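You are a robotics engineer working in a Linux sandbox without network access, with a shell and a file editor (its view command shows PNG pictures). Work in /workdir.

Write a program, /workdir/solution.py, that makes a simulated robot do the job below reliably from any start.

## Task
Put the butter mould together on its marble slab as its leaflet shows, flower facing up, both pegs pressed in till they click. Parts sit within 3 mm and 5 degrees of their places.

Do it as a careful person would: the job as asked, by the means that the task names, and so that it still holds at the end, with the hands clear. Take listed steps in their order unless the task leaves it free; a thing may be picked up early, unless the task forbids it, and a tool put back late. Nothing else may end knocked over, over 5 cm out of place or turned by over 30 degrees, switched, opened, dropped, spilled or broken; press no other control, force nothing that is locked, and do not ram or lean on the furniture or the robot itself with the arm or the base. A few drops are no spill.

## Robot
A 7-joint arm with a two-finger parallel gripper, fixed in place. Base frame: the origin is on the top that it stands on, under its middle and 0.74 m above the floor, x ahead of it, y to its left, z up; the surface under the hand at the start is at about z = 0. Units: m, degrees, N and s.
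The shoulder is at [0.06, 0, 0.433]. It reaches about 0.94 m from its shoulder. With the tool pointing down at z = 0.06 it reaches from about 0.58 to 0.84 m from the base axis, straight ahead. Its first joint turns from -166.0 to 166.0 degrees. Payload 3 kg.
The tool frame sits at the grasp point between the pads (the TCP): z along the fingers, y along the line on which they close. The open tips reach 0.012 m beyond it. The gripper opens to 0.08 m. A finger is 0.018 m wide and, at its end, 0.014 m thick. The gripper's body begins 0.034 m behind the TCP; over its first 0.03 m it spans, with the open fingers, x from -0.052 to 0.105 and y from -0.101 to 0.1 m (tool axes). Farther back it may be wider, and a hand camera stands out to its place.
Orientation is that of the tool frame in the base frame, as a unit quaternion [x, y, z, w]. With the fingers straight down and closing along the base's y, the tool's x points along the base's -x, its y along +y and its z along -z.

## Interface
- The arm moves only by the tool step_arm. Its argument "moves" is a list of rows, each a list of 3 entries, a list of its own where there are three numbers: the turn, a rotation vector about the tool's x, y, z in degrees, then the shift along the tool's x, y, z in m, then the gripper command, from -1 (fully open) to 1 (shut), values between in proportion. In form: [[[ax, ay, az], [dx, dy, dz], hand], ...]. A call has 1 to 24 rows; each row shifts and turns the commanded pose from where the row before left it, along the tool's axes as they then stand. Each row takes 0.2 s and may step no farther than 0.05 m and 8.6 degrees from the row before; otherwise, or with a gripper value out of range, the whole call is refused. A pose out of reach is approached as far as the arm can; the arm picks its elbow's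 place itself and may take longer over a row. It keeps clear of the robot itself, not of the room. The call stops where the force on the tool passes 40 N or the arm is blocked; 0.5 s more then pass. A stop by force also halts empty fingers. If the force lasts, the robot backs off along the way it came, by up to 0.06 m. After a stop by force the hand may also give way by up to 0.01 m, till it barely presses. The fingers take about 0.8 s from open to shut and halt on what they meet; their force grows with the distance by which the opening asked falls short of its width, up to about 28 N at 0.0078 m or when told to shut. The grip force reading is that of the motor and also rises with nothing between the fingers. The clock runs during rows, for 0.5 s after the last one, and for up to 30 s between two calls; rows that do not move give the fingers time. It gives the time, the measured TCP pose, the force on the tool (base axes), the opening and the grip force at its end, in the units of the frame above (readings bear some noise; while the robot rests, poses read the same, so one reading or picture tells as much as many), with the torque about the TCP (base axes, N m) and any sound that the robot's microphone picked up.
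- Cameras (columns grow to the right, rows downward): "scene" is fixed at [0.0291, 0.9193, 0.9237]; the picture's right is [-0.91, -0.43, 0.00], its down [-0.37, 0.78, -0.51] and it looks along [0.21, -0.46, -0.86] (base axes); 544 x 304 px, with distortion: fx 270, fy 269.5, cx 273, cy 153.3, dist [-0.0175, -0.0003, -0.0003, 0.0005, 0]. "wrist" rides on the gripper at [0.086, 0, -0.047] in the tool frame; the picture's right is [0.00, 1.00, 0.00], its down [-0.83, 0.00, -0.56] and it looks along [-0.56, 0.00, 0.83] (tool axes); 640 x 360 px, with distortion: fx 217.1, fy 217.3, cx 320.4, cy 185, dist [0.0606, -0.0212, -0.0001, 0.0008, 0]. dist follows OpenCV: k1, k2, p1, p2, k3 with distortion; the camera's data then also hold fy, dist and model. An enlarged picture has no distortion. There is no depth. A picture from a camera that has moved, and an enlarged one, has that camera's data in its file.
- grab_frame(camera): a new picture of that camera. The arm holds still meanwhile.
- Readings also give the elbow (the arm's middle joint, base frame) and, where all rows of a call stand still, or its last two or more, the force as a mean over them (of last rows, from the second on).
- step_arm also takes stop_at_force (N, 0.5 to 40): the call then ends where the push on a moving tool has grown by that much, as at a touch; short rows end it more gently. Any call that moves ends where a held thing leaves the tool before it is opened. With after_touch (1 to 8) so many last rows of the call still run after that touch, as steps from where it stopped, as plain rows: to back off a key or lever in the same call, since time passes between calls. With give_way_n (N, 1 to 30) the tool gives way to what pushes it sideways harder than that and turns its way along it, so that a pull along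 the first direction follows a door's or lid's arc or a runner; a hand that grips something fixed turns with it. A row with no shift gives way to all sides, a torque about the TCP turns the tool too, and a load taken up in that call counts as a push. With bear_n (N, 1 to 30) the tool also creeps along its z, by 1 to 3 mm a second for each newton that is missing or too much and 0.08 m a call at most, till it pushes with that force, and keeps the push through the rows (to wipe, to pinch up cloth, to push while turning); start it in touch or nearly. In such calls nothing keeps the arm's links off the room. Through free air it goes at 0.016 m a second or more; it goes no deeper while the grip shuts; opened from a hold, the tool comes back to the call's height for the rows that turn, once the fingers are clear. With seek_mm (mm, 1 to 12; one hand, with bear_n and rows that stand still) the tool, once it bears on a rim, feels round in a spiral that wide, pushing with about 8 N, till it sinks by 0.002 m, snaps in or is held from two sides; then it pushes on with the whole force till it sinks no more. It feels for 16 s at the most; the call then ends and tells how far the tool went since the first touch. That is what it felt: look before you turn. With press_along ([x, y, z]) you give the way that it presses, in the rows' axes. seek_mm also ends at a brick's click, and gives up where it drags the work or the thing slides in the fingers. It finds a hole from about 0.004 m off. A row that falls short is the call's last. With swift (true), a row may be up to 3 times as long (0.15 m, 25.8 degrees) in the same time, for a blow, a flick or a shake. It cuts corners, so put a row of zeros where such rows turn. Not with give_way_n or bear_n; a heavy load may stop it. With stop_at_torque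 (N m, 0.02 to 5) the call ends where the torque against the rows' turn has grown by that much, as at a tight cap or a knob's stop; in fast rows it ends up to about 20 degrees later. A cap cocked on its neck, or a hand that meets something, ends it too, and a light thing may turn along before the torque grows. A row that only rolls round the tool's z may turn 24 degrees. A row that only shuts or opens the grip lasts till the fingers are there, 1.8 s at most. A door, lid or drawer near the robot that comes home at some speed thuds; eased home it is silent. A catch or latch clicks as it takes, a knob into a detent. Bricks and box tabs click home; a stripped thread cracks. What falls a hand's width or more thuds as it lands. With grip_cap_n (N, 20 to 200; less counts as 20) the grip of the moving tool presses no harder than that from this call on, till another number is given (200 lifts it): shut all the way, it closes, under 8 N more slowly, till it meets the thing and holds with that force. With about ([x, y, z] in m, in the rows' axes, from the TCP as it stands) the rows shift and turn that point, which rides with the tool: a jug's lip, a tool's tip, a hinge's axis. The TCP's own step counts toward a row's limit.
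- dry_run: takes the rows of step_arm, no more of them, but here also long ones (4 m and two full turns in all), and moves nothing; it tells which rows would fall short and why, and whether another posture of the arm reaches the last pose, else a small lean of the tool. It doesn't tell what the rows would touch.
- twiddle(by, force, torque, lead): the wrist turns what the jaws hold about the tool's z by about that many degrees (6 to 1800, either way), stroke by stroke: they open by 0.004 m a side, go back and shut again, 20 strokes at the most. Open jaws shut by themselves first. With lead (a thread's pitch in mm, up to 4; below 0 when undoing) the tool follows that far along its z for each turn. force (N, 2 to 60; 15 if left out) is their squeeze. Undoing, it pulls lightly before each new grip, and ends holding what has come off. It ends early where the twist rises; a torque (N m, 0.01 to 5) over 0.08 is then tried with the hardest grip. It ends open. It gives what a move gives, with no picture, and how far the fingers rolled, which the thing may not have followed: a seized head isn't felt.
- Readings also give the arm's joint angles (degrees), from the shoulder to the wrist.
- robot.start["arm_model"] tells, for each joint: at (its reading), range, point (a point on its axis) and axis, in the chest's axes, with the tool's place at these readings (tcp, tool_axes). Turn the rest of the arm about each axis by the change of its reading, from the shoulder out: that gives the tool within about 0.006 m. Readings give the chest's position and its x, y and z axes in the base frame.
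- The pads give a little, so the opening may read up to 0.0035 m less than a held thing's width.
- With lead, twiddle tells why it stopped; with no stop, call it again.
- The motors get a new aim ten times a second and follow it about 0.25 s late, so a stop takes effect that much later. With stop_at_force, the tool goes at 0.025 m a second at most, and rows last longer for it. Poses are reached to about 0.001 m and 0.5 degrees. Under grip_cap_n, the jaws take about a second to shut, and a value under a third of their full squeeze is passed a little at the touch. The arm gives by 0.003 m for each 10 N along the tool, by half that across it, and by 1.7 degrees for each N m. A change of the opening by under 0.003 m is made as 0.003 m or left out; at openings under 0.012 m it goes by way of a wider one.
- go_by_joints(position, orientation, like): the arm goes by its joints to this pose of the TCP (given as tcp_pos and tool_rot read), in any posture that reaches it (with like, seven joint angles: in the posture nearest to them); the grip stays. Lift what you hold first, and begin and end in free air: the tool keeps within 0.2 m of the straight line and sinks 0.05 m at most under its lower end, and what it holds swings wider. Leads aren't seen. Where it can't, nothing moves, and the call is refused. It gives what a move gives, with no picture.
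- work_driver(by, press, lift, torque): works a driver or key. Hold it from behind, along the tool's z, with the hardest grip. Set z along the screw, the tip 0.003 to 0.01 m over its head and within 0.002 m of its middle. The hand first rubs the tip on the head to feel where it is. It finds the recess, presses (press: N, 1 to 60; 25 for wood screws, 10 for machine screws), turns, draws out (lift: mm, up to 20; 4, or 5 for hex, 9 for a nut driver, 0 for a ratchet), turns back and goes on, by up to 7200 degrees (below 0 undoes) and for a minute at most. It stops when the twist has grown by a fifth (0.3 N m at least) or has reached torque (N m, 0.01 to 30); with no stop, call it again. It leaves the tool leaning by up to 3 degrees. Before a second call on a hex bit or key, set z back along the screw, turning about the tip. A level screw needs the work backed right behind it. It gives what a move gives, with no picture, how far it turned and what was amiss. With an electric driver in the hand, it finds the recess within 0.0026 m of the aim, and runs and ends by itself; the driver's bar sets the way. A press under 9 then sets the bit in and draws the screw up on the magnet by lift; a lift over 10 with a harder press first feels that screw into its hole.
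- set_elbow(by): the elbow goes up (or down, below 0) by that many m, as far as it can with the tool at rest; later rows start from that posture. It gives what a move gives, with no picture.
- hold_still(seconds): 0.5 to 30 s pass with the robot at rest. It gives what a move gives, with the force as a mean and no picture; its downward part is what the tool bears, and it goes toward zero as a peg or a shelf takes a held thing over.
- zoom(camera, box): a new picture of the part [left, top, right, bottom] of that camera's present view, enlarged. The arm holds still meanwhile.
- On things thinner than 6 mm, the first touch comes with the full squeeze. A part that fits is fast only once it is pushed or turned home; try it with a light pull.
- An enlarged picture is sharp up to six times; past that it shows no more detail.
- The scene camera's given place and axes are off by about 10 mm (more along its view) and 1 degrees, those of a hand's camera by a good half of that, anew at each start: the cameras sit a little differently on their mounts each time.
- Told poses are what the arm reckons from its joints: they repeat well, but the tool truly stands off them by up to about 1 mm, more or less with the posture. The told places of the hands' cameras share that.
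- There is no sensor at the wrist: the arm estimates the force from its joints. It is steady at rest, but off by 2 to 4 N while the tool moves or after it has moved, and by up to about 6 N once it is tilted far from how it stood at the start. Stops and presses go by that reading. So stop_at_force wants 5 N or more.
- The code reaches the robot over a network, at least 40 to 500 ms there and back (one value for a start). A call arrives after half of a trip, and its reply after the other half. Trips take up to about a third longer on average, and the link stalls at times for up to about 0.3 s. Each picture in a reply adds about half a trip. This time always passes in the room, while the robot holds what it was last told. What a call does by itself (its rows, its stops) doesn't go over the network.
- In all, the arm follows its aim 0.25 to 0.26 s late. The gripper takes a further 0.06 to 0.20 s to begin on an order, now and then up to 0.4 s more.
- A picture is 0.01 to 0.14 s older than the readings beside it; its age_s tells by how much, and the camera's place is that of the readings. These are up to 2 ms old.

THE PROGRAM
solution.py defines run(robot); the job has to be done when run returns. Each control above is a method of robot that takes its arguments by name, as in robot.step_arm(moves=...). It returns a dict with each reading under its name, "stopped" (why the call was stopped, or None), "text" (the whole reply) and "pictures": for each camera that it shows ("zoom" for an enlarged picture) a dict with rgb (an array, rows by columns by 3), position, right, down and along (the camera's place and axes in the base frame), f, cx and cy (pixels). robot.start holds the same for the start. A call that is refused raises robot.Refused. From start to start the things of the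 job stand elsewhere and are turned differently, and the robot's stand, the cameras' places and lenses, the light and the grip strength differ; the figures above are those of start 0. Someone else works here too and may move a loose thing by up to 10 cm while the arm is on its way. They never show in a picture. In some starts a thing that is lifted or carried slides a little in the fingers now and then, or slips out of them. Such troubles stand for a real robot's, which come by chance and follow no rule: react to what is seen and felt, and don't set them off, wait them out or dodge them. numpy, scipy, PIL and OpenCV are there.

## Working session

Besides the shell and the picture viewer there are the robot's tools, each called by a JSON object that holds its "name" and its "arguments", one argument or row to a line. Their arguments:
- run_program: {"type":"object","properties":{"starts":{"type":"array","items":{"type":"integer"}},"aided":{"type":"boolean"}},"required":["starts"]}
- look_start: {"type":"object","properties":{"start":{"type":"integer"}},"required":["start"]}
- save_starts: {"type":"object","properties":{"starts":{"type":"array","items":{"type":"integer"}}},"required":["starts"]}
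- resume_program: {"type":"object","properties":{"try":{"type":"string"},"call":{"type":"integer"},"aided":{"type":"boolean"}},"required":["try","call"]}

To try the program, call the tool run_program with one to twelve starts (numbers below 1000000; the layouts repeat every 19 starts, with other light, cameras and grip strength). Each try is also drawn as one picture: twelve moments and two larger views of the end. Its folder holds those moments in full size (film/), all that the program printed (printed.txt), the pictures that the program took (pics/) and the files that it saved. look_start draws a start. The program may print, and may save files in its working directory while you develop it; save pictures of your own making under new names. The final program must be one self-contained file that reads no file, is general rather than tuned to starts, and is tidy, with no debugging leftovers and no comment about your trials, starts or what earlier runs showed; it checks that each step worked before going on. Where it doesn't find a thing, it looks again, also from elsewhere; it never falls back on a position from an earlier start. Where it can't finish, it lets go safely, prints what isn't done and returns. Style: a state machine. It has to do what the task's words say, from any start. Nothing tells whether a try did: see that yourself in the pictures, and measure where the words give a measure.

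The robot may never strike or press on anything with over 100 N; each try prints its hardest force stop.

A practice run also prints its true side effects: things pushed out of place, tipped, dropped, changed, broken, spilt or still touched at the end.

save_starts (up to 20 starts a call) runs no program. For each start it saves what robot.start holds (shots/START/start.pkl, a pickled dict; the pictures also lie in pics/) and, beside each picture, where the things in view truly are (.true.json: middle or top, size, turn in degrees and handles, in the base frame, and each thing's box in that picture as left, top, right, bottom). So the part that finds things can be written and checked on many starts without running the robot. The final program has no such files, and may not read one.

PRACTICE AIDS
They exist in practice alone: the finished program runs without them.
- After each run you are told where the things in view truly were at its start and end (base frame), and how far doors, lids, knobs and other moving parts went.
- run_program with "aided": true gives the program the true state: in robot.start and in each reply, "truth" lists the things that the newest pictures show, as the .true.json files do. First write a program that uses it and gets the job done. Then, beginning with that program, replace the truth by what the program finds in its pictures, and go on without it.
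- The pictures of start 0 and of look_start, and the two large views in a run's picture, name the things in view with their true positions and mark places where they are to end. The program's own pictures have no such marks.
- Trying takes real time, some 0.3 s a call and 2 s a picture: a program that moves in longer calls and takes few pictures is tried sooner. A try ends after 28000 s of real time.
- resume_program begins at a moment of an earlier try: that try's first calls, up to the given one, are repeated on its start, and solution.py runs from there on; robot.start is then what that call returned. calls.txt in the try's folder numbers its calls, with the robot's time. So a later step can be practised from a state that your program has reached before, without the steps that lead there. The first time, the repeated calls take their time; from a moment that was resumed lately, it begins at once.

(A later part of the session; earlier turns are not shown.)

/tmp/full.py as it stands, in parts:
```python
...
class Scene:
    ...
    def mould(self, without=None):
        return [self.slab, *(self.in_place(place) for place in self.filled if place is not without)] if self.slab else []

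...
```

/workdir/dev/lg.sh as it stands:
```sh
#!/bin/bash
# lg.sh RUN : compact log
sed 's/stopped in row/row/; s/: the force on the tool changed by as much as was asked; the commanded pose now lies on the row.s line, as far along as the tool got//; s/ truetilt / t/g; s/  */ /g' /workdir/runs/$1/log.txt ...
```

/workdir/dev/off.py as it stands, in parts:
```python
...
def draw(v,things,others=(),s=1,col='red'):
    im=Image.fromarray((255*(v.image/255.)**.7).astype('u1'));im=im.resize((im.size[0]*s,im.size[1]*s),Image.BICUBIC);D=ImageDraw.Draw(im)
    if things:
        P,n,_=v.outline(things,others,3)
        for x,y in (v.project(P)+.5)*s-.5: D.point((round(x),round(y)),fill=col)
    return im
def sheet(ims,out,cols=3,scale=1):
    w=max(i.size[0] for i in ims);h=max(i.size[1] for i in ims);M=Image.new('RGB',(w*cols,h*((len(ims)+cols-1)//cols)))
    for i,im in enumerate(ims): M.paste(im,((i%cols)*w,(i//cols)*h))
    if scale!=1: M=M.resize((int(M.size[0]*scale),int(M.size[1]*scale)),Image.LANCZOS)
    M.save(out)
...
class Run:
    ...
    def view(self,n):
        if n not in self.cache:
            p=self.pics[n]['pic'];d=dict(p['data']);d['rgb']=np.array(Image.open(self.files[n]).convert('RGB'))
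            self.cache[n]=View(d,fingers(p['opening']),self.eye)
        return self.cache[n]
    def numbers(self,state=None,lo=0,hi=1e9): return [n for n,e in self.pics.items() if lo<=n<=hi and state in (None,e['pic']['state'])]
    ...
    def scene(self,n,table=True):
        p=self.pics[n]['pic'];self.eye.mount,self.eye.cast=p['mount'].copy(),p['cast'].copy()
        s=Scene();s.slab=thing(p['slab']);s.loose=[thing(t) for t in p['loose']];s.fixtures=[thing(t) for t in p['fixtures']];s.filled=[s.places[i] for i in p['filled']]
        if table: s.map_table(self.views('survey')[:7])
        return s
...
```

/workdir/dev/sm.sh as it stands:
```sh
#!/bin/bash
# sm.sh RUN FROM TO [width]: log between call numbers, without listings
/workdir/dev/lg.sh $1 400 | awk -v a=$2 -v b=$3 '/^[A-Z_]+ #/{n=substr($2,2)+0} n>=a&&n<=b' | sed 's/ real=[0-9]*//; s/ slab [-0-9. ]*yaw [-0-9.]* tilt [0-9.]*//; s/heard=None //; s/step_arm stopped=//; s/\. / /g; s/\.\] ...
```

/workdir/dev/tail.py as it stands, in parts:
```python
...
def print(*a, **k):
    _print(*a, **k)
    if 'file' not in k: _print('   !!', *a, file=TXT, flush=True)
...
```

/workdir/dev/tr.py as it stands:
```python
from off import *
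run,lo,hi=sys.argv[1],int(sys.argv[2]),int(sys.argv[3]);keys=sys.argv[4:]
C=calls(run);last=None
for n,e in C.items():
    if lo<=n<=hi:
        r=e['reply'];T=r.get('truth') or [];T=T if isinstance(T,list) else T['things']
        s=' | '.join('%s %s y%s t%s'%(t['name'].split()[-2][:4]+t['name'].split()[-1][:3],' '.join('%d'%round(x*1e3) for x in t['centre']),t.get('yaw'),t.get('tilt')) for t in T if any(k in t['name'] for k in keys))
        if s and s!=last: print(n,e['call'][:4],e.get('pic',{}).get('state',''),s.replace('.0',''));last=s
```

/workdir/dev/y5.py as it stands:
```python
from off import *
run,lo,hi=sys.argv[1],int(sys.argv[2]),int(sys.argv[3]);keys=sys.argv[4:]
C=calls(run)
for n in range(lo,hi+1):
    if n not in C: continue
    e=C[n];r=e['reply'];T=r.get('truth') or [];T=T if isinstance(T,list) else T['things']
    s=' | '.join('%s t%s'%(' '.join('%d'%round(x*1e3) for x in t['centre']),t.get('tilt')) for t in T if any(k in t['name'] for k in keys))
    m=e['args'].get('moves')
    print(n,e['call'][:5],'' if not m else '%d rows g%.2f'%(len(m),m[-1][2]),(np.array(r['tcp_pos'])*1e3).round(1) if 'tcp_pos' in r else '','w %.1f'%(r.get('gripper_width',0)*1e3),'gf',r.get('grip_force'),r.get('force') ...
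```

```bash
cd /workdir; dev/sm.sh 028_start57 262 600 190 | grep -v 'check\|^ plunger\|INSERT' | head -130
```

```text
ALIGN #266 t=481
 #269 sup 0.82 0.75 d0.15 off [ 0.3 1.6 99.9] [ 0.9 -0.4 0.2] hold [ 0.8 -0.2 90.4] 0.7 [err [-0.7 -0.2 -0.2] 0 t1] [err [ 0.4 -0.9 0.2] 0 t0]
 #273 sup 0.83 0.74 d0.13 off [-0.6 -0.6 81 ] [-0.1 0.2 -0.2] hold [ 0.9 -0.4 90.7] 0.8 [err [-0.5 -0.3 -0.1] 0 t1] [err [ 0.6 -0.7 0.2] 0 t0]
 ends [0.1 0.3 0.6] q [ 62 24 1 145 -3 11 -48]
PRESS #277 t=499
 !! press: something was still between the fingers
INSPECT #279 t=502
PRESS #285 t=510
 #289 row 21 f=[0.7, 0.2, 2.6] tcp=[242.8 392.9 141 ] w=0.0 q=[ 64 19 1 149 -3 11 -157]
 #291 row 22 f=[0.8, 1.2, 0.6] tcp=[243.7 391.1 140.9] w=0.0 q=[ 62 19 2 149 -5 11 -156]
 #293 row 22 f=[0.7, 0.9, 1.3] tcp=[241.5 392.3 141 ] w=0.0 q=[ 60 19 4 149 -6 12 -155]
 #295 row 22 f=[0.4, -0.5, 2.7] tcp=[243.8 394.3 140.9] w=0.0 q=[ 60 19 4 148 -8 12 -154]
 #297 row 22 f=[0.8, -0.5, 2.5] tcp=[243.7 394 141 ] w=0.0 q=[ 59 19 4 148 -10 12 -152]
 !! press: the peg does not click
INSPECT #298 t=552
 !! inspect: a peg is not in its place
SEARCH #304 t=562
 peg 440.8 430.5 8.4 yaw 0.0 tilt 2.5 [err [197.7 37.5 -15.1] 0 t4]
 plan peg cost 2.3 hold [ 0 0 89] tilt 3 w 18 drop 9 seat q [ 47 38 1 121 0 18 48] [ 65 24 -0 148 -1 9 46]
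APPROACH #310 t=572
 !! approach: the peg is not where it was
SEARCH #314 t=590
 peg 378.0 329.8 26.3 yaw 177.2 tilt 94.1 [err [ 136.2 -113.6 -53.5] 0 t4]
MAKE_ROOM #320 t=601
 plan plunger cost 0.2 hold [ 0 0 80] tilt 0 w 26 drop 0.0 rest 20.0 470.0 0.0 yaw 94.9 tilt 0.0 q [ 43 27 0 150 -1 2 44] [ 95 33 -0 138 0 9 90]
APPROACH #320 t=601
 width 24.6 q [ 44 28 -0 150 1 2 43]
PUT_DOWN #331 t=646
 #332 row 13 f=[0.0, 0.2, -0.1] tcp=[ 20.4 471.1 79.2] w=24.6 q=[ 96 33 -1 138 2 9 89]
 plan peg cost 8.2 hold [-4 -6.9 89 ] tilt 7 w 18 drop 9 seat q [ 38 42 0 149 2 -18 -54] [ 37 46 -1 140 106 92 -6]
APPROACH #334 t=652
 #337 posture off [ 38 27.6 -0.1 156.2 1.9 -11.1 -54.1] [ 39.3 27.5 -3.1 156.1 -6.1 -10.8 -47.5]
 !! approach: the peg is not where it was
SEARCH #338 t=667
 peg 244.7 392.6 24.2 yaw 0.4 tilt 3.7 [err [ 0 -0.4 0.6] 0 t4]
 plan peg cost 2.5 hold [ 0 0 89] tilt 4 w 18 drop 9 seat q [ 69 24 -4 149 -5 3 100] [ 71 24 -4 147 10 9 98]
APPROACH #344 t=678
 peg 244.9 392.0 24.9 yaw 2.9 tilt 3.4 [err [ 0.3 -0.6 1.3] 0 t4]
 width 17.1 q [ 69 24 -4 149 -6 4 99]
ALIGN #354 t=698
 #357 sup 0.82 0.69 d0.11 off [ 1.3 0.1 99.7] [ 0.4 -0.6 0.1] hold [-0.9 -0.1 89.8] 0.6 [err [ 1.5 -0.7 -0.5] 0 t1] [err [ 0.9 -1.1 -0.1] -0 t0]
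 #358 row 4 f=[0.4, 0.8, 0.4] tcp=[240.6 390.4 200.5] w=17.9 q=[ 67 8 -2 150 1 22 104]
 #361 sup 0.84 0.67 d0.11 off [ 0.6 -0.5 85 ] [0 0 0.1] hold [-1.1 0.1 90 ] 0.4 [err [ 1.2 -0.8 -0.2] 0 t0] [err [ 0.9 -1.1 -0 ] -0 t0]
 #362 row 1 f=[1.2, 1.1, 0.2] tcp=[240.2 390.7 200.5] w=17.9 q=[ 67 8 -2 150 1 22 104]
 #365 sup 0.84 0.70 d0.11 off [ 0.2 -0.5 85 ] [-0.2 -0 0.1] hold [-1.1 0.2 89.9] 0.4 [err [ 0.7 -1.6 -0.1] 0 t0] [err [ 0.9 -1.2 0 ] -0 t0]
 #366 row 1 f=[1.7, 1.9, 1.2] tcp=[240.2 391 200.3] w=17.9 q=[ 67 8 -2 150 1 22 104]
 #369 sup 0.85 0.69 d0.11 off [ 0.2 -0.3 85.1] [-0.3 0 0.1] hold [-1.1 0.1 89.9] 0.4 [err [ 0.8 -1.4 0.1] 0 t0] [err [ 0.8 -1.2 0.2] -0 t0]
 #370 row 1 f=[1.2, 1.4, 0.5] tcp=[239.9 391.1 200.3] w=17.9 q=[ 67 8 -2 150 1 22 104]
 #373 sup 0.83 0.68 d0.11 off [-0.2 -0.3 85.2] [-0.3 -0 0.1] hold [-1 0.2 89.8] 0.4 [err [ 1.4 -1.4 0.2] 0 t0] [err [ 0.7 -1.3 0.1] -0 t0]
 #374 row 1 f=[0.2, 0.0, 1.3] tcp=[240.5 390.8 200.3] w=17.9 q=[ 67 8 -2 150 1 22 104]
 #375 row 3 f=[0.8, 1.0, -0.2] tcp=[240.1 391 200.2] w=17.9 q=[ 67 8 -1 150 1 22 104]
 ends [-0.5 -0.7 85.9] q [ 67 8 -1 150 1 22 104]
ALIGN #376 t=725
 #379 sup 0.85 0.70 d0.10 off [-0.5 -1.5 86.5] [-0.7 0.2 0.1] hold [-1 0.1 89.7] 0.5 [err [ 1 -1.2 -0.6] 0 t1] [err [ 0.9 -1.2 0.1] -0 t0]
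 #380 row 2 f=[0.5, 1.3, 0.5] tcp=[239.9 390.5 200.3] w=17.9 q=[ 67 8 -1 151 1 22 104]
 #383 sup 0.85 0.68 d0.11 off [-0.2 -0.9 85 ] [-0.2 0.2 0.2] hold [-1.1 0.1 89.9] 0.5 [err [ 1.4 -0.8 0 ] 0 t0] [err [ 0.9 -1 0.2] -0 t0]
 #384 row 1 f=[0.1, -0.6, -1.1] tcp=[239.9 390.6 200.3] w=17.9 q=[ 67 8 -1 151 1 22 105]
 #387 sup 0.83 0.69 d0.11 off [-0.3 -1 85.2] [-0.4 0.1 -0.3] hold [-1 0.2 89.7] 0.7 [err [ 1.3 -0.8 0.2] 0 t0] [err [ 0.8 -1.2 0.1] -0 t0]
 #388 row 1 f=[1.2, 0.6, 0.1] tcp=[240.2 390.6 200.3] w=17.9 q=[ 66 8 -1 151 2 22 104]
 #391 sup 0.83 0.69 d0.11 off [-0.5 -1.2 85.3] [-0.6 0.2 0.1] hold [-0.7 -0 89.5] 1.0 [err [ 1.1 -0.8 0.2] 0 t1] [err [ 0.7 -1.1 -0 ] -0 t0]
 #392 row 1 f=[0.2, 1.2, -0.6] tcp=[240.2 390.6 200.2] w=17.9 q=[ 66 8 -1 151 2 21 104]
 #395 sup 0.84 0.68 d0.11 off [-0.3 -1 85 ] [-0.4 0.4 0.1] hold [-1.1 0.2 89.9] 1.0 [err [ 1.7 -0.9 -0.1] 0 t1] [err [ 1 -1.2 -0.1] -0 t0]
 #396 row 1 f=[0.1, 0.4, -1.4] tcp=[240.3 390.6 200.2] w=17.9 q=[ 66 8 -1 151 1 21 104]
 #397 row 2 f=[1.5, 1.3, -0.5] tcp=[240.4 390.7 200.2] w=17.9 q=[ 66 8 -1 151 1 21 104]
 ends [ 0.4 0.2 85.8] q [ 66 8 -1 151 1 20 104]
ALIGN #398 t=751
 #401 sup 0.83 0.69 d0.11 off [ 0 0 86.2] [0.2 0.1 0.1] hold [-0.8 0 89.5] 1.2 [err [ 0.7 -1.5 0 ] 0 t1] [err [ 0.9 -1.4 -0 ] -0 t0]
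 #402 row 2 f=[0.5, 0.9, -0.7] tcp=[240.8 390.4 200.2] w=17.9 q=[ 66 8 -1 151 1 20 104]
 #405 sup 0.84 0.68 d0.11 off [ 0.9 -0.1 85 ] [ 0.3 0.1 -0 ] hold [-1.2 0.3 89.9] 1.0 [err [ 1.5 -1 -0.1] 0 t1] [err [ 0.7 -1.4 0 ] -0 t0]
 #406 row 1 f=[-0.3, 0.8, 0.8] tcp=[240.5 390.4 200.2] w=17.9 q=[ 66 8 -1 151 1 20 104]
 #409 sup 0.83 0.70 d0.11 off [ 0.7 -0.1 85 ] [ 0.3 0.1 -0 ] hold [-1.1 0.2 89.8] 1.0 [err [ 1.2 -0.9 -0.1] 0 t1] [err [ 0.8 -1.4 0 ] -0 t0]
 #410 row 1 f=[0.7, 0.5, 0.2] tcp=[240.7 390.6 200.2] w=17.9 q=[ 66 8 -1 151 1 20 104]
 #413 sup 0.82 0.68 d0.11 off [ 0.7 0.2 85.3] [ 0.2 -0.1 -0 ] hold [-0.6 -0.1 89.4] 1.2 [err [ 1.1 -1.4 0.3] 0 t1] [err [ 0.8 -1.4 0.1] -0 t0]
 #414 row 1 f=[0.8, 0.7, 1.1] tcp=[240.2 389.8 200.2] w=17.9 q=[ 66 8 -1 151 1 20 104]
 #417 sup 0.83 0.70 d0.11 off [ 0.4 -0.5 85.2] [ 0.3 -0 -0.1] hold [-0.9 0.1 89.6] 1.0 [err [ 0.7 -1.1 0.1] 0 t1] [err [ 0.8 -1.2 0.1] -0 t0]
 #418 row 1 f=[0.6, 0.8, -0.2] tcp=[240.3 389.9 200.2] w=17.9 q=[ 66 8 -1 151 1 20 104]
 #419 row 3 f=[0.5, 0.6, 1.2] tcp=[240.4 390.2 200.1] w=17.9 q=[ 66 8 -1 151 1 20 104]
 ends [ 0.8 -0.1 85.9] q [ 66 8 -1 151 1 20 104]
ALIGN #420 t=776
 #423 sup 0.85 0.69 d0.11 off [ 0.3 -0.8 86 ] [ 0 0.1 -0.1] hold [-1.1 0.2 89.6] 1.3 [err [ 0.8 -1.3 -0.1] 0 t0] [err [ 0.9 -1.3 -0 ] -0 t0]
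 #424 row 2 f=[1.4, -0.5, 0.6] tcp=[239.7 390.8 200 ] w=17.9 q=[ 66 8 -1 151 1 20 104]
 #427 sup 0.83 0.70 d0.10 off [ 3.1 -2.2 85.1] [-1.1 -2 -0.1] hold [-1.2 0.4 89.7] 3.3 [err [ 2.4 -2.7 0.2] 0 t0] [err [ 0.7 -1.3 0.2] -0 t0]
 #428 row 1 f=[0.6, 0.8, 0.0] tcp=[239.8 390.3 199.9] w=17.9 q=[ 65 8 0 152 3 20 102]
 #431 sup 0.83 0.68 d0.11 off [ 0.3 -1.5 85.1] [-0.3 -0.2 -0.2] hold [-1 0.2 89.4] 2.4 [err [ 0.5 -1.3 0 ] 0 t0] [err [ 0.8 -1.2 0 ] -0 t0]
 #432 row 1 f=[0.9, 0.3, 0.7] tcp=[240.2 390.1 200.1] w=17.9 q=[ 66 8 -0 152 2 19 103]
 #435 sup 0.82 0.68 d0.11 off [ 1.5 -2.1 85 ] [-0.7 -0.6 -0.2] hold [-1.2 0.3 89.6] 2.5 [err [ 1.1 -1 -0.1] 0 t1] [err [ 0.9 -1.3 0 ] -0 t0]
 #436 row 1 f=[0.4, -0.6, -0.5] tcp=[239.8 391 199.8] w=17.9 q=[ 66 8 -0 151 2 20 103]
 #439 sup 0.83 0.68 d0.11 off [ 1.3 -2.4 85.1] [-1.4 -1 -0.2] hold [-1.1 0.4 89.4] 3.2 [err [ 0.9 -1.4 0 ] 0 t1] [err [ 0.8 -1.2 -0 ] -0 t0]
 #440 row 1 f=[1.2, 0.8, -0.7] tcp=[240.1 390.4 199.8] w=17.9 q=[ 65 8 -0 151 3 20 102]
 #441 row 2 f=[1.2, 0.1, 0.9] tcp=[240.1 390.5 199.7] w=17.9 q=[ 66 8 -1 151 1 20 104]
 ends [-0.6 0.2 86.3] q [ 64 8 1 152 6 18 100]
ALIGN #442 t=801
 #445 sup 0.83 0.70 d0.36 off [-0.1 0.1 86.3] [-0.2 -0.3 -0 ] hold [-0.9 0.2 89.3] 4.1 [err [ 0.9 -1.2 -0.7] 0 t0] [err [ 0.6 -1.1 0.3] 0 t0]
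 #450 sup 0.85 0.62 d0.12 off [24.6 44 87.1] [ 0.1 -0.7 -0.2] hold [-1.4 0.4 89.5] 3.7 [err [ 1.6 -1.8 -0.5] 0 t0] [err [ 0.7 -1.1 0 ] 0 t0]
 #452 row 2 f=[0.5, 0.1, 0.1] tcp=[238.7 391.3 200 ] w=17.9 q=[ 64 8 2 152 7 18 99]
 #455 sup 0.82 0.69 d0.11 off [-0.2 0.2 84.9] [ 0.2 -0.3 0 ] hold [-1.3 0.4 89.4] 3.8 [err [ 1 -1.1 -1 ] 0 t0] [err [ 0.9 -1.3 0.2] -0 t0]
 #456 row 1 f=[0.0, 0.6, -0.6] tcp=[240 391.5 199.8] w=17.9 q=[ 63 8 2 152 9 18 97]
 #459 sup 0.82 0.69 d0.12 off [-0.4 0.3 85.1] [-0 0.4 -0 ] hold [-1.2 0.3 89.3] 3.9 [err [ 0.6 -0.8 0.2] 0 t1] [err [ 0.8 -1.2 0.2] -0 t0]
 #460 row 1 f=[0.6, 1.2, -0.9] tcp=[240 391.6 199.8] w=17.9 q=[ 63 8 2 152 8 18 98]
 #463 sup 0.82 0.69 d0.12 off [ 0.4 1.1 85 ] [ 0.3 0 -0 ] hold [-1.3 0.4 89.5] 3.8 [err [ 0.9 -1.5 -0.2] 0 t0] [err [ 0.7 -1.2 -0.1] -0 t0]
 #464 row 1 f=[-0.1, 1.7, -1.2] tcp=[239.9 391.7 199.8] w=17.9 q=[ 63 8 2 152 8 18 98]
 #467 sup 0.83 0.69 d0.12 off [ 0.4 1.3 85 ] [ 0.5 -0.1 -0 ] hold [-1.3 0.3 89.3] 3.8 [err [ 0.8 -1.5 -0.1] 0 t1] [err [ 0.7 -1.3 -0 ] -0 t0]
 #468 row 1 f=[1.4, 0.5, -0.1] tcp=[239.3 391.8 199.6] w=17.9 q=[ 63 8 2 152 8 18 98]
 #469 row 2 f=[1.0, 0.6, -0.6] tcp=[239.4 391.9 199.6] w=17.9 q=[ 63 8 2 152 8 18 98]
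 ends [-0.2 0.4 85.8] q [ 62 8 3 152 10 18 96]
ALIGN #470 t=834
 #473 sup 0.84 0.69 d0.12 off [-0.4 0.3 86.1] [ 0.4 0.4 -0 ] hold [-1 0.2 89.2] 4.0 [err [ 0.4 -1 0.1] 0 t1] [err [ 0.8 -1 0.1] -0 t0]
 #474 row 2 f=[1.0, -0.1, 0.8] tcp=[240.3 391 199.9] w=17.9 q=[ 62 8 3 152 10 18 96]
 #477 sup 0.85 0.67 d0.12 off [-0.3 0.4 85.2] [ 0.5 0.3 -0 ] hold [-1 0.2 89.1] 3.9 [err [ 0.3 -1.1 0.2] 0 t1] [err [ 0.7 -1.1 0 ] -0 t0]
 #478 row 1 f=[0.5, 0.2, 0.7] tcp=[240.3 391 199.9] w=17.9 q=[ 62 8 3 152 10 18 96]
 #481 sup 0.86 0.68 d0.12 off [-0.2 0.6 85.2] [ 0.5 0.3 -0.1] hold [-1 0.2 89.1] 3.9 [err [ 0.4 -1 0.2] 0 t1] [err [ 0.6 -1.1 0.1] -0 t0]
 #482 row 1 f=[1.0, 0.8, 0.3] tcp=[240 390.9 199.9] w=17.9 q=[ 62 8 3 152 10 18 96]
 #485 sup 0.85 0.69 d0.12 off [-0.4 0.7 85 ] [ 0.7 0.4 -0.1] hold [-1.3 0.4 89.2] 3.7 [err [ 0.4 -1.1 0 ] 0 t1] [err [ 0.6 -1.2 0.2] -0 t0]
 #486 row 1 f=[1.4, 0.8, 0.4] tcp=[239.8 390.8 199.9] w=17.9 q=[ 62 8 3 152 10 18 96]
 #489 sup 0.84 0.68 d0.12 off [-0.6 0.6 85.2] [ 0.7 0.3 -0.2] hold [-1.2 0.3 89.2] 3.7 [err [ 1.1 -1.2 0.1] 0 t1] [err [ 0.7 -1.1 0 ] -0 t0]
 #490 row 1 f=[1.4, 1.3, 0.3] tcp=[239.9 390.7 199.9] w=17.9 q=[ 62 8 3 152 10 18 96]
 #491 row 2 f=[-0.1, 0.8, -0.2] tcp=[240 390.7 199.9] w=17.9 q=[ 62 8 3 152 9 18 96]
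 !! insert: the peg does not go into its place
INSPECT #492 t=858
 plan peg cost 2.1 hold [-1.2 0.3 89.2] tilt 0 w 18 drop 9 seat q [ 59 12 0 136 -0 32 -92] [ 67 24 -3 146 -10 12 -66]
ALIGN #501 t=873
 #504 sup 0.84 0.67 d0.11 off [ 1.5 0.6 101.1] [ 0.1 -0.1 0.1] hold [-1.3 0.3 89.2] 3.7 [err [-0.3 -0.5 -0.6] 0 t1] [err [ 0 -1 0.5] 0 t0]
 #505 row 4 f=[-0.1, 0.2, 0.9] tcp=[242.1 390.2 199.7] w=17.9 q=[ 67 8 -2 149 -7 25 -69]
 #508 sup 0.85 0.68 d0.10 off [ 0.7 0.3 84.9] [ 0.4 -0.2 0.1] hold [-1.3 0.2 89.2] 3.6 [err [-0.2 -1.2 0.1] 0 t1] [err [ 0.1 -1.1 0.4] 0 t0]
 #509 row 1 f=[0.7, 0.8, -0.9] tcp=[241.4 390.1 199.7] w=17.9 q=[ 67 8 -2 149 -8 24 -68]
 #512 sup 0.84 0.67 d0.10 off [ 0.9 0.4 84.9] [ 0.3 0.1 -0 ] hold [-1.5 0.2 89.3] 3.6 [err [-0.5 -1.4 -0.1] 0 t1] [err [ 0.2 -1.1 0.2] 0 t0]
 #513 row 1 f=[0.9, 0.8, 1.1] tcp=[241.8 389.9 199.8] w=17.9 q=[ 67 8 -2 149 -8 25 -68]
 #516 sup 0.81 0.66 d0.10 off [ 0.4 1 84.9] [0.6 0 0 ] hold [-1.3 0.2 89.2] 3.6 [err [-0 -0.8 0.1] 0 t1] [err [ 0.2 -1.2 0.4] 0 t0]
 #517 row 1 f=[0.8, 1.7, -0.1] tcp=[242.7 389.8 199.7] w=17.9 q=[ 66 8 -1 149 -7 25 -69]
 #520 sup 0.85 0.68 d0.10 off [ 0.3 1 85 ] [ 0.6 -0.4 0.1] hold [-1.2 0.1 89 ] 3.6 [err [-0.9 -0.6 0.3] 0 t1] [err [-0.1 -1 0.5] 0 t0]
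```

```bash
cd /workdir/dev; python tr.py 028_start57 262 600 peg slab | cut -c1-170 | awk 'NR%2==0' | head -50
```

```text
263 step  marbsla 262 477 12 y-96 t0 | boxwpeg 271 559 69 y-155 t0 | boxwpeg 369 129 106 y180 t0
265 go_b  marbsla 262 477 12 y-96 t0 | boxwpeg 271 559 69 y-155 t0 | boxwpeg 254 396 177 y177 t1
268 zoom align marbsla 262 477 12 y-96 t0 | boxwpeg 271 559 69 y-155 t0 | boxwpeg 255 396 178 y177 t1
274 step  marbsla 262 477 12 y-96 t0 | boxwpeg 271 559 69 y-155 t0 | boxwpeg 255 396 140 y177 t1
276 step  marbsla 257 474 12 y-99 t0 | boxwpeg 270 555 69 y-158 t1 | boxwpeg 243 392 80 y177 t5
278 step  marbsla 255 471 12 y-100 t0 | boxwpeg 269 552 69 y-159 t0 | boxwpeg 248 395 135 y179 t9
280 go_b  marbsla 255 471 12 y-100 t0 | boxwpeg 269 552 69 y-159 t0 | boxwpeg 242 391 76 y-164 t4
290 step  marbsla 255 471 12 y-100 t0 | boxwpeg 269 552 69 y-159 t0 | boxwpeg 242 391 76 y-164 t4
294 step  marbsla 255 471 12 y-100 t0 | boxwpeg 269 552 69 y-159 t0 | boxwpeg 242 391 76 y-164 t4
296 step  marbsla 255 471 12 y-100 t0 | boxwpeg 269 552 69 y-159 t0 | boxwpeg 242 391 76 y-164 t4
352 step  marbsla 255 471 12 y-100 t0 | boxwpeg 269 552 69 y-159 t0 | boxwpeg 243 391 183 y-163 t4
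357 zoom align marbsla 255 471 12 y-100 t0 | boxwpeg 269 552 69 y-159 t0 | boxwpeg 241 390 178 y-175 t1
363 grab align marbsla 255 471 12 y-100 t0 | boxwpeg 269 552 69 y-159 t0 | boxwpeg 241 391 163 y-175 t0
374 step  marbsla 255 471 12 y-100 t0 | boxwpeg 269 552 69 y-159 t0 | boxwpeg 241 391 163 y-175 t0
376 step  marbsla 255 471 12 y-100 t0 | boxwpeg 269 552 69 y-159 t0 | boxwpeg 240 390 165 y-175 t1
388 step  marbsla 255 471 12 y-100 t0 | boxwpeg 269 552 69 y-159 t0 | boxwpeg 240 390 163 y-175 t1
398 step  marbsla 255 471 12 y-100 t0 | boxwpeg 269 552 69 y-159 t0 | boxwpeg 241 391 164 y-175 t1
410 step  marbsla 255 471 12 y-100 t0 | boxwpeg 269 552 69 y-159 t0 | boxwpeg 241 391 163 y-175 t1
419 step  marbsla 255 471 12 y-100 t0 | boxwpeg 269 552 69 y-159 t0 | boxwpeg 241 390 163 y-175 t0
424 step  marbsla 255 471 12 y-100 t0 | boxwpeg 269 552 69 y-159 t0 | boxwpeg 240 391 163 y-175 t0
429 grab align marbsla 255 471 12 y-100 t0 | boxwpeg 269 552 69 y-159 t0 | boxwpeg 241 390 163 y-175 t0
436 step  marbsla 255 471 12 y-100 t0 | boxwpeg 269 552 69 y-159 t0 | boxwpeg 241 390 163 y-175 t1
441 step  marbsla 255 471 12 y-100 t0 | boxwpeg 269 552 69 y-159 t0 | boxwpeg 242 388 163 y-175 t3
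447 step  marbsla 255 471 12 y-100 t0 | boxwpeg 269 552 69 y-159 t0 | boxwpeg 273 430 165 y-175 t0
451 step  marbsla 255 471 12 y-100 t0 | boxwpeg 269 552 69 y-159 t0 | boxwpeg 240 391 165 y-175 t1
453 grab align marbsla 255 471 12 y-100 t0 | boxwpeg 269 552 69 y-159 t0 | boxwpeg 240 391 164 y-174 t0
460 step  marbsla 255 471 12 y-100 t0 | boxwpeg 269 552 69 y-159 t0 | boxwpeg 241 392 163 y-175 t0
468 step  marbsla 255 471 12 y-100 t0 | boxwpeg 269 552 69 y-159 t0 | boxwpeg 240 392 163 y-174 t0
474 step  marbsla 255 471 12 y-100 t0 | boxwpeg 269 552 69 y-159 t0 | boxwpeg 241 391 163 y-174 t1
483 grab align marbsla 255 471 12 y-100 t0 | boxwpeg 269 552 69 y-159 t0 | boxwpeg 241 391 163 y-175 t1
486 step  marbsla 255 471 12 y-100 t0 | boxwpeg 269 552 69 y-159 t0 | boxwpeg 240 391 163 y-175 t1
488 zoom align marbsla 255 471 12 y-100 t0 | boxwpeg 269 552 69 y-159 t0 | boxwpeg 240 391 163 y-175 t1
491 step  marbsla 255 471 12 y-100 t0 | boxwpeg 269 552 69 y-159 t0 | boxwpeg 241 391 163 y-174 t1
493 step  marbsla 255 471 12 y-100 t0 | boxwpeg 269 552 69 y-159 t0 | boxwpeg 240 390 179 y-174 t1
496 go_b  marbsla 255 471 12 y-100 t0 | boxwpeg 269 552 69 y-159 t0 | boxwpeg 248 444 212 y-60 t12
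500 go_b  marbsla 255 471 12 y-100 t0 | boxwpeg 269 552 69 y-159 t0 | boxwpeg 240 390 180 y6 t1
503 zoom align marbsla 255 471 12 y-100 t0 | boxwpeg 269 552 69 y-159 t0 | boxwpeg 240 390 180 y6 t1
513 step  marbsla 255 471 12 y-100 t0 | boxwpeg 269 552 69 y-159 t0 | boxwpeg 241 390 163 y6 t1
521 step  marbsla 255 471 12 y-100 t0 | boxwpeg 269 552 69 y-159 t0 | boxwpeg 241 390 163 y5 t2
527 step  marbsla 255 471 12 y-100 t0 | boxwpeg 269 552 69 y-159 t0 | boxwpeg 242 390 163 y6 t1
538 zoom align marbsla 255 471 12 y-100 t0 | boxwpeg 269 552 69 y-159 t0 | boxwpeg 241 391 163 y6 t1
543 step  marbsla 255 471 12 y-100 t0 | boxwpeg 269 552 69 y-159 t0 | boxwpeg 242 390 163 y6 t1
545 step  marbsla 255 471 12 y-100 t0 | boxwpeg 269 552 69 y-159 t0 | boxwpeg 241 390 165 y6 t0
549 step  marbsla 255 471 12 y-100 t0 | boxwpeg 269 552 69 y-159 t0 | boxwpeg 241 391 163 y6 t1
567 step  marbsla 255 471 12 y-100 t0 | boxwpeg 269 552 69 y-159 t0 | boxwpeg 240 391 165 y6 t0
575 step  marbsla 255 471 12 y-100 t0 | boxwpeg 269 552 69 y-159 t0 | boxwpeg 241 391 163 y5 t1
583 step  marbsla 255 471 12 y-100 t0 | boxwpeg 269 552 69 y-159 t0 | boxwpeg 242 391 163 y5 t1
588 step  marbsla 255 471 12 y-100 t0 | boxwpeg 269 552 69 y-159 t0 | boxwpeg 241 390 163 y5 t1
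593 step  marbsla 255 471 12 y-100 t0 | boxwpeg 269 552 69 y-159 t0 | boxwpeg 242 390 163 y5 t1
596 zoom align marbsla 255 471 12 y-100 t0 | boxwpeg 269 552 69 y-159 t0 | boxwpeg 242 390 163 y5 t1
```

```bash
cd /workdir/dev; python y7.py 024 025 026 027 028 | cut -c1-100
```

```text
025_start1 ?
026_start56  329 t40 d9  hold  5.9 85.1 w 16.4 gf 42 fz  0.8 z 82
025_start18  380 t30 d12 hold  3.2 85.9 w 17.3 gf 30 fz  9.8 z 82
025_start37  427 t40 d9  hold  4.9 86.0 w 17.0 gf 31 fz 25.1 z 82
026_start53  276 t30 d12 hold  4.5 86.2 w 17.3 gf 39 fz 11.7 z 81
026_start20  304 t30 d9  hold  6.0 86.9 w 16.7 gf 30 fz 16.4 z 82
026_start15  254 t40 d9  hold  1.4 87.1 w 17.8 gf 22 fz 20.2 z 81
026_start41  396 t20 d9  hold  5.0 87.1 w 17.2 gf 28 fz 17.4 z 80
026_start43  270 t20 d9  hold  4.2 87.3 w 17.7 gf 44 fz 12.3 z 80
024_start4   303 t20 d12 hold  4.5 87.8 w 17.6 gf 34 fz  7.6 z 81
025_start9   248 t20 d9  hold  4.0 88.0 w 17.6 gf 24 fz 14.0 z 79
028_start67  295 t30 d12 hold  0.1 88.0 w 17.8 gf 33 fz  8.1 z 81
024_start11  228 t0  d9  hold  0.4 88.2 w 17.8 gf 39 fz  8.9 z 80
024_start3   237 t20 d9  hold  0.4 88.3 w 17.7 gf 39 fz 12.3 z 79
028_start41  265 t20 d9  hold  0.1 88.3 w 17.8 gf 28 fz  9.5 z 79
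025_start5   263 t20 d9  hold  4.8 88.4 w 17.2 gf 34 fz 11.3 z 79
026_start50  246 t20 d12 hold  0.1 88.4 w 17.9 gf 41 fz 10.1 z 81
024_start11  205 t0  d9  hold  0.1 88.5 w 17.9 gf 39 fz 10.5 z 80
026_start47  253 t20 d9  hold  3.9 88.5 w 17.7 gf 29 fz 11.3 z 79
028_start73  362 t20 d12 hold  0.2 88.5 w 17.7 gf 44 fz  8.3 z 82
025_start13  233 t20 d12 hold  4.5 88.6 w 17.6 gf 31 fz  9.3 z 83
028_start71  234 t0  d9  hold  0.7 88.7 w 17.8 gf 38 fz  9.5 z 79
025_start22  254 t20 d9  hold  0.8 88.8 w 17.8 gf 32 fz 13.8 z 79
026_start15  219 t1  d9  hold  0.3 88.8 w 17.9 gf 22 fz  9.3 z 79
028_start74  390 t0  d9  hold  0.8 89.0 w 17.8 gf 45 fz  8.2 z 79
025_start12  238 t10 d12 hold  4.4 89.1 w 17.8 gf 44 fz 11.1 z 82
028_start65  292 t0  d9  hold  0.5 89.1 w 17.7 gf 25 fz 11.0 z 78
024_start0   300 t0  d9  hold  0.6 89.2 w 17.8 gf 28 fz 11.1 z 79
025_start12  212 t0  d9  hold  0.4 89.2 w 17.9 gf 44 fz 11.0 z 80
026_start53  250 t0  d9  hold  1.4 89.2 w 18.0 gf 39 fz 10.6 z 79
024_start2   198 t0  d9  hold  0.4 89.3 w 17.8 gf 26 fz  9.7 z 81
025_start18  295 t10 d9  hold  4.7 89.3 w 17.8 gf 30 fz 10.4 z 81
026_start45  231 t0  d9  hold  0.4 89.3 w 17.8 gf 38 fz  9.3 z 80
024_start15  338 t0  d9  hold  0.2 89.4 w 17.9 gf 22 fz  8.5 z 79
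026_start43  243 t0  d9  hold  0.4 89.4 w 18.0 gf 44 fz  7.6 z 79
026_start56  300 t10 d9  hold  2.2 89.4 w 17.8 gf 43 fz  7.7 z 78
026_start51  290 t20 d9  hold  0.7 89.5 w 18.0 gf 32 fz 10.4 z 81
028_start68  262 t0  d9  hold  0.5 89.5 w 17.7 gf 34 fz  9.2 z 82
025_start5   236 t0  d9  hold  0.3 89.6 w 18.0 gf 34 fz  9.9 z 81
026_start50  220 t0  d9  hold  0.1 89.6 w 17.9 gf 41 fz 11.3 z 81
024_start0   271 t0  d9  hold  0.2 89.7 w 17.8 gf 28 fz 11.3 z 80
024_start18  244 t10 d9  hold  4.2 89.7 w 17.8 gf 30 fz 10.2 z 79
024_start8   223 t0  d9  hold  0.6 89.7 w 17.7 gf 28 fz  9.7 z 81
026_start20  273 t11 d12 hold  4.8 89.7 w 17.8 gf 30 fz  8.7 z 83
026_start26  231 t0  d9  hold  0.9 89.7 w 17.9 gf 38 fz  8.1 z 81
028_start65  267 t1  d9  hold  0.9 89.7 w 17.7 gf 25 fz  9.9 z 78
025_start37  399 t10 d9  hold  4.5 89.8 w 17.8 gf 31 fz  9.5 z 80
024_start3   212 t0  d9  hold  0.6 89.9 w 17.9 gf 39 fz 10.3 z 80
024_start4   281 t1  d9  hold  0.5 89.9 w 17.9 gf 34 fz  8.9 z 78
025_start1   352 t10 d12 hold  4.2 89.9 w 17.8 gf 34 fz 11.0 z 83
025_start22  228 t0  d9  hold  1.0 89.9 w 17.8 gf 33 fz 10.3 z 78
028_start63  311 t0  d9  hold  0.4 89.9 w 18.0 gf 43 fz 10.7 z 81
028_start71  268 t0  d9  hold  0.4 89.9 w 17.8 gf 38 fz  7.9 z 79
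025_start13  207 t0  d9  hold  0.6 90.0 w 18.1 gf 30 fz  8.9 z 79
025_start17  258 t0  d9  hold  0.2 90.0 w 17.9 gf 44 fz  8.2 z 78
026_start51  264 t0  d9  hold  0.4 90.0 w 17.9 gf 32 fz  8.4 z 79
028_start59  364 t0  d9  hold  0.2 90.0 w 17.8 gf 36 fz 10.7 z 80
028_start59  390 t0  d9  hold  0.5 90.0 w 17.8 gf 36 fz  8.6 z 79
026_start39  378 t20 d9  hold  4.1 90.1 w 17.7 gf 33 fz 13.5 z 79
028_start57  248 t1  d9  hold  1.4 90.1 w 17.9 gf 28 fz  9.5 z 81
028_start63  284 t0  d9  hold  0.9 90.1 w 17.8 gf 42 fz 11.0 z 81
028_start67  268 t0  d9  hold  0.6 90.1 w 17.8 gf 33 fz  6.7 z 79
028_start74  416 t0  d9  hold  0.1 90.1 w 17.8 gf 45 fz 10.0 z 79
026_start41  369 t0  d9  hold  0.4 90.3 w 17.8 gf 28 fz  9.9 z 79
028_start68  236 t0  d9  hold  0.6 90.3 w 17.7 gf 34 fz  8.3 z 79
024_start16  270 t10 d12 hold  5.2 90.4 w 17.5 gf 40 fz 10.0 z 82
026_start26  256 t10 d12 hold  0.3 90.4 w 17.8 gf 38 fz  7.4 z 85
026_start47  226 t0  d9  hold  4.4 90.4 w 17.7 gf 29 fz 10.0 z 78
028_start41  238 t0  d9  hold  0.8 90.4 w 17.8 gf 28 fz  6.6 z 78
024_start2   221 t0  d9  hold  0.1 90.5 w 17.8 gf 26 fz  8.9 z 83
026_start45  257 t10 d9  hold  4.1 90.5 w 18.2 gf 38 fz 10.6 z 82
024_start8   245 t0  d9  hold  1.1 90.6 w 17.7 gf 28 fz  8.7 z 80
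025_start17  232 t0  d9  hold  0.5 90.6 w 17.9 gf 44 fz  8.0 z 82
028_start61  235 t0  d9  hold  1.4 90.6 w 17.5 gf 41 fz 13.8 z 79 STUCK
028_start57  275 t1  d9  hold  1.0 90.7 w 17.4 gf 28 fz  9.5 z 79 STUCK
028_start73  336 t0  d9  hold  0.4 90.7 w 17.9 gf 43 fz 10.3 z 79
024_start16  246 t30 d9  hold  0.9 91.0 w 17.8 gf 41 fz  8.6 z 80
025_start9   223 t0  d9  hold  3.8 91.1 w 17.8 gf 23 fz 10.5 z 81
025_start26  223 t0  d9  hold  0.6 91.3 w 17.6 gf 38 fz 10.6 z 82 STUCK
```

```bash
cd /workdir/dev; python y5.py 028_start57 256 280 peg | cut -c1-190; python y5.py 028_start61 222 242 peg | cut -c1-190
```

```text
256 go_by  [395.4 337.6 163.5] w 40.0 gf 0.0 [1.2, 1.2, -0.8] t 468.5   271 559 69 t0 | 370 130 60 t0
257 go_by  [368.9 130.8 160.4] w 40.0 gf 0.1 [2.0, 2.5, -0.5] t 470.5   271 559 69 t0 | 370 130 60 t0
258 zoom   w 0.0 gf None None t None   271 559 69 t0 | 370 130 60 t0
259 step_ 1 rows g0.00 [368.6 128.4 163.1] w 40.0 gf 0.0 [1.0, 1.8, 0.1] t 472.5   271 559 69 t0 | 370 130 60 t0
260 dry_r 1 rows g0.00  w 0.0 gf None None t None   271 559 69 t0 | 370 130 60 t0
261 step_ 13 rows g0.00 [369.5 128.4  98. ] w 40.0 gf 0.1 [0.5, 0.0, 1.0] t 475.7   271 559 69 t0 | 370 130 60 t0
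262 step_ 1 rows g1.00 [369.5 128.4  98.1] w 17.6 gf 27.8 [0.8, 0.3, 0.7] t 476.8   271 559 69 t0 | 370 130 60 t0
263 step_ 3 rows g1.00 [368.5 128.3 143.3] w 17.6 gf 27.9 [1.0, 0.4, -1.2] t 478.0   271 559 69 t0 | 369 129 106 t0
264 go_by  [445.6 183.2 217.6] w 17.6 gf 28.2 [0.0, 1.1, -1.8] t 479.2   271 559 69 t0 | 453 186 181 t11
265 go_by  [253.8 395.1 214.8] w 17.6 gf 27.7 [2.2, 0.1, -1.5] t 481.1   271 559 69 t0 | 254 396 177 t1
266 dry_r 1 rows g1.00  w 0.0 gf None None t None   271 559 69 t0 | 254 396 177 t1
267 grab_   w 0.0 gf None None t None   271 559 69 t0 | 254 397 178 t1
268 zoom   w 0.0 gf None None t None   271 559 69 t0 | 255 396 178 t1
269 zoom   w 0.0 gf None None t None   271 559 69 t0 | 255 396 178 t1
270 step_ 4 rows g1.00 [254.  394.8 196.8] w 17.6 gf 27.7 [0.6, 1.0, 1.2] t 485.7   271 559 69 t0 | 254 395 159 t1
271 grab_   w 0.0 gf None None t None   271 559 69 t0 | 254 395 159 t1
272 zoom   w 0.0 gf None None t None   271 559 69 t0 | 254 395 159 t1
273 zoom   w 0.0 gf None None t None   271 559 69 t0 | 254 395 159 t1
274 step_ 7 rows g1.00 [254.8 395.3 177.7] w 17.6 gf 28.1 [0.5, 0.6, -1.3] t 491.0   271 559 69 t0 | 255 396 140 t1
275 step_ 22 rows g1.00 [254.4 395.3 116.9] w 17.4 gf 27.8 [-2.2, -0.6, 9.5] t 496.0   271 559 69 t0 | 254 396 79 t0
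276 step_ 1 rows g-0.35 [256.  396.9 116.2] w 52.4 gf 0.0 [4.6, 6.5, -3.5] t 497.6   270 555 69 t1 | 243 392 80 t5
277 step_ 6 rows g-0.35 [254.7 395.1 178.6] w 53.5 gf 0.1 [1.2, 0.7, -1.3] t 499.3   269 552 69 t0 | 239 389 141 t2
278 step_ 1 rows g1.00 [254.  394.9 178.4] w 19.9 gf 28.1 [-0.8, 0.2, -0.9] t 500.5   269 552 69 t0 | 248 395 135 t9
279 step_ 1 rows g0.00 [254.4 395.1 178.8] w 39.8 gf 0.1 [0.9, 2.1, -1.8] t 501.6   269 552 69 t0 | 243 391 119 t3
280 go_by  [281.1 467.4 247.6] w 39.8 gf 0.0 [-0.6, 0.6, -1.9] t 503.3   269 552 69 t0 | 242 391 76 t4
222 step_ 3 rows g1.00 [ 148.  -368.3  143.2] w 17.5 gf 40.7 [1.8, 0.1, -0.2] t 408.4   180 -332 60 t0 | 147 -369 105 t1
223 go_by  [ 363.6 -288.9  223.7] w 17.5 gf 40.9 [-0.7, 0.3, 2.2] t 411.8   180 -332 60 t0 | 365 -291 186 t3
224 go_by  [ 410.2 -199.3  220. ] w 17.5 gf 41.3 [-0.7, -1.2, 2.2] t 414.4   180 -332 60 t0 | 411 -199 182 t2
225 go_by  [ 432.4 -104.8  215. ] w 17.5 gf 41.6 [0.5, -0.7, 2.2] t 417.0   180 -332 60 t0 | 432 -105 177 t1
226 dry_r 1 rows g1.00  w 0.0 gf None None t None   180 -332 60 t0 | 432 -105 177 t1
227 grab_   w 0.0 gf None None t None   180 -332 60 t0 | 432 -105 177 t1
228 zoom   w 0.0 gf None None t None   180 -332 60 t0 | 432 -105 177 t1
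229 zoom   w 0.0 gf None None t None   180 -332 60 t0 | 432 -105 177 t1
230 step_ 4 rows g1.00 [ 433.1 -104.5  197. ] w 17.5 gf 40.6 [0.9, 1.5, 3.5] t 422.2   180 -332 60 t0 | 433 -105 159 t1
231 grab_   w 0.0 gf None None t None   180 -332 60 t0 | 433 -105 159 t1
232 zoom   w 0.0 gf None None t None   180 -332 60 t0 | 433 -105 159 t1
233 zoom   w 0.0 gf None None t None   180 -332 60 t0 | 433 -105 159 t1
234 step_ 7 rows g1.00 [ 434.3 -104.   176.3] w 17.5 gf 40.7 [1.0, 0.2, 2.8] t 427.5   180 -332 60 t0 | 434 -105 139 t1
235 step_ 21 rows g1.00 [ 433.7 -105.1  117.1] w 17.5 gf 41.1 [-3.4, 0.1, 13.8] t 432.3   180 -332 60 t0 | 433 -106 79 t0
236 step_ 1 rows g-0.35 [ 432.9 -104.5  116.7] w 54.1 gf 0.0 [-0.8, 2.6, 2.0] t 433.9   180 -332 60 t0 | 431 -113 83 t14
237 step_ 6 rows g-0.35 [ 433.7 -104.9  178.6] w 54.5 gf 0.1 [0.1, 0.7, -0.2] t 435.7   180 -332 60 t0 | 431 -118 142 t7
238 step_ 1 rows g1.00 [ 434.3 -105.6  180.5] w 17.8 gf 40.8 [-1.1, -0.7, 5.5] t 436.9   180 -332 60 t0 | 433 -106 143 t1
239 step_ 1 rows g0.00 [ 434.4 -105.6  180.5] w 39.9 gf 0.0 [0.0, 1.1, 0.3] t 438.4   180 -332 60 t0 | 432 -112 144 t7
240 go_by  [ 411.  -113.8  235.8] w 39.9 gf 0.3 [0.2, 0.3, 0.3] t 440.4   180 -332 60 t0 | 401 -78 104 t90
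241 zoom   w 0.0 gf None None t None   180 -332 60 t0 | 401 -78 104 t90
242 go_by  [434.  -39.9 235.3] w 39.9 gf 0.0 [0.3, -0.6, 1.8] t 442.9   180 -332 60 t0 | 401 -78 104 t90
```

```bash
cd /workdir; dev/sm.sh 028_start57 277 900 190 | grep 'check\|!!\|INSPECT\|plan' | head -70; cd dev; python tr.py 028_start57 270 900 yoke | cut -c1-150 | head -20
```

```text
 !! press: something was still between the fingers
INSPECT #279 t=502
 check peg [-0.2 0.3 7 ] 1.4 0.74 24 -3 
 check yoke [ 0.1 -0.4 -0 ] 0.6 0.89 123 122 
 !! press: the peg does not click
INSPECT #298 t=552
 check peg [-3.7 3.4 7.7] 3.5 0.82 39 -8 ASTRAY
 !! inspect: a peg is not in its place
 plan peg cost 2.3 hold [ 0 0 89] tilt 3 w 18 drop 9 seat q [ 47 38 1 121 0 18 48] [ 65 24 -0 148 -1 9 46]
 !! approach: the peg is not where it was
 plan plunger cost 0.2 hold [ 0 0 80] tilt 0 w 26 drop 0.0 rest 20.0 470.0 0.0 yaw 94.9 tilt 0.0 q [ 43 27 0 150 -1 2 44] [ 95 33 -0 138 0 9 90]
 plan peg cost 8.2 hold [-4 -6.9 89 ] tilt 7 w 18 drop 9 seat q [ 38 42 0 149 2 -18 -54] [ 37 46 -1 140 106 92 -6]
 !! approach: the peg is not where it was
 plan peg cost 2.5 hold [ 0 0 89] tilt 4 w 18 drop 9 seat q [ 69 24 -4 149 -5 3 100] [ 71 24 -4 147 10 9 98]
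 !! insert: the peg does not go into its place
INSPECT #492 t=858
 check yoke [0.3 4.4 1.8] 4.6 0.5 15 -32 
 plan peg cost 2.1 hold [-1.2 0.3 89.2] tilt 0 w 18 drop 9 seat q [ 59 12 0 136 -0 32 -92] [ 67 24 -3 146 -10 12 -66]
 !! insert: the peg does not go into its place
INSPECT #632 t=1025
 check yoke [3.1 4.6 4.9] 5.7 0.66 57 -19 ASTRAY
 !! inspect: a yoke is not in its place
 plan peg cost 0.5 hold [-1.3 -0.1 88.5] tilt 0 w 18 drop 0.0 rest 371.3 126.4 6.2 yaw -134.9 tilt 1.5 q [ 77 6 -3 144 1 29 56] [ 22 24 1 163 1 -9 -174]
 plan yoke cost 9.0 hold [44 0 14] tilt 41 w 18 drop 0.0 rest -17.7 648.4 53.8 yaw -174.7 tilt 90.0 q [ 45 35 4 124 37 55 -158] [110 57 -4 86 -52 63 -42]
 !! approach: the yoke is not where it was
 plan yoke cost 9.2 hold [24 8 20] tilt 59 w 16 drop 0.0 rest -17.7 648.4 53.8 yaw -174.7 tilt 90.0 q [ 79 33 6 136 -83 63 -18] [ 95 51 0 116 -0 -17 0]
 plan yoke cost 5.6 hold [44 0 31] tilt 60 w 18 drop 5.5 seat q [ 76 61 6 81 55 73 -140] [ 84 26 -8 142 -69 29 -28]
 !! approach: the yoke is not where it was
 plan yoke cost 6.0 hold [30 0 33] tilt 30 w 18 drop 5.5 seat q [ 94 50 0 117 -1 -17 0] [ 96 34 -7 135 -73 59 -14]
 check yoke [0 0.1 0 ] 0.3 0.95 78 74 
 plan peg cost 2.4 hold [ 0 0 89] tilt 2 w 18 drop 9 seat q [ 94 50 1 96 -3 36 -52] [ 65 24 -0 148 -1 9 -44]
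 !! approach: the peg is not where it was
 plan peg cost 6.7 hold [ 4 6.9 89 ] tilt 24 w 18 drop 9 seat q [ 64 44 2 103 -2 57 -14] [ 39 33 4 146 112 67 -180]
 !! grip: the fingers did not close squarely on the peg
 plan plunger cost 0.2 hold [ 0 0 80] tilt 0 w 26 drop 0.0 rest -40.0 470.0 0.0 yaw 102.0 tilt 0.0 q [ 95 33 -0 138 0 9 90] [102 34 -0 136 0 10 90]
 plan peg cost 8.7 hold [-6.9 4 89 ] tilt 18 w 18 drop 9 seat q [ 112 48 -10 141 23 -20 -188] [ 32 39 7 144 107 76 -184]
 !! approach: the peg is not where it was
 !! not done: a peg is not in its place
 !! not done: a plunger is not in its place
270 step  walnyok 271 559 86 y-96 t0 | walnyok 254 396 86 y-96 t0
274 step  walnyok 271 559 86 y-96 t0 | walnyok 255 395 86 y-96 t0
275 step  walnyok 271 559 86 y-96 t0 | walnyok 254 396 86 y-96 t0
276 step  walnyok 270 555 86 y-99 t0 | walnyok 242 392 87 y-99 t3
277 step  walnyok 270 552 86 y-100 t0 | walnyok 241 389 86 y-100 t0
278 step  walnyok 270 552 86 y-100 t0 | walnyok 243 390 88 y-100 t4
279 step  walnyok 269 552 86 y-100 t0 | walnyok 242 390 86 y-100 t0
280 go_b  walnyok 269 552 86 y-100 t0 | walnyok 241 390 86 y-100 t0
289 step  walnyok 269 552 86 y-100 t0 | walnyok 242 391 86 y-100 t0
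292 step  walnyok 269 552 86 y-100 t0 | walnyok 241 391 86 y-100 t0
293 step  walnyok 269 552 86 y-100 t0 | walnyok 242 391 86 y-100 t0
352 step  walnyok 269 552 86 y-100 t0 | walnyok 245 394 97 y-96 t1
358 step  walnyok 269 552 86 y-100 t0 | walnyok 245 394 97 y-96 t2
363 grab align walnyok 269 552 86 y-100 t0 | walnyok 245 394 97 y-96 t1
364 zoom align walnyok 269 552 86 y-100 t0 | walnyok 245 394 97 y-96 t2
367 grab align walnyok 269 552 86 y-100 t0 | walnyok 245 394 97 y-96 t1
370 step  walnyok 269 552 86 y-100 t0 | walnyok 245 394 97 y-96 t2
371 grab align walnyok 269 552 86 y-100 t0 | walnyok 245 394 97 y-96 t1
374 step  walnyok 269 552 86 y-100 t0 | walnyok 245 394 97 y-96 t2
376 step  walnyok 269 552 86 y-100 t0 | walnyok 245 394 97 y-96 t1
```

```bash
cd /workdir/dev; cat > z5.py <<'E'
from off import *
R=Run('028_start57')
ns=R.numbers('inspect',lo=279,hi=305)
s=R.scene(ns[0],False)
print(ns)
sheet([draw(R.view(n),s.mould(),[]) for n in ns],'/tmp/a.png',3,.8)
E
python z5.py
```

```text
[281, 283, 285, 300, 302, 304]
```

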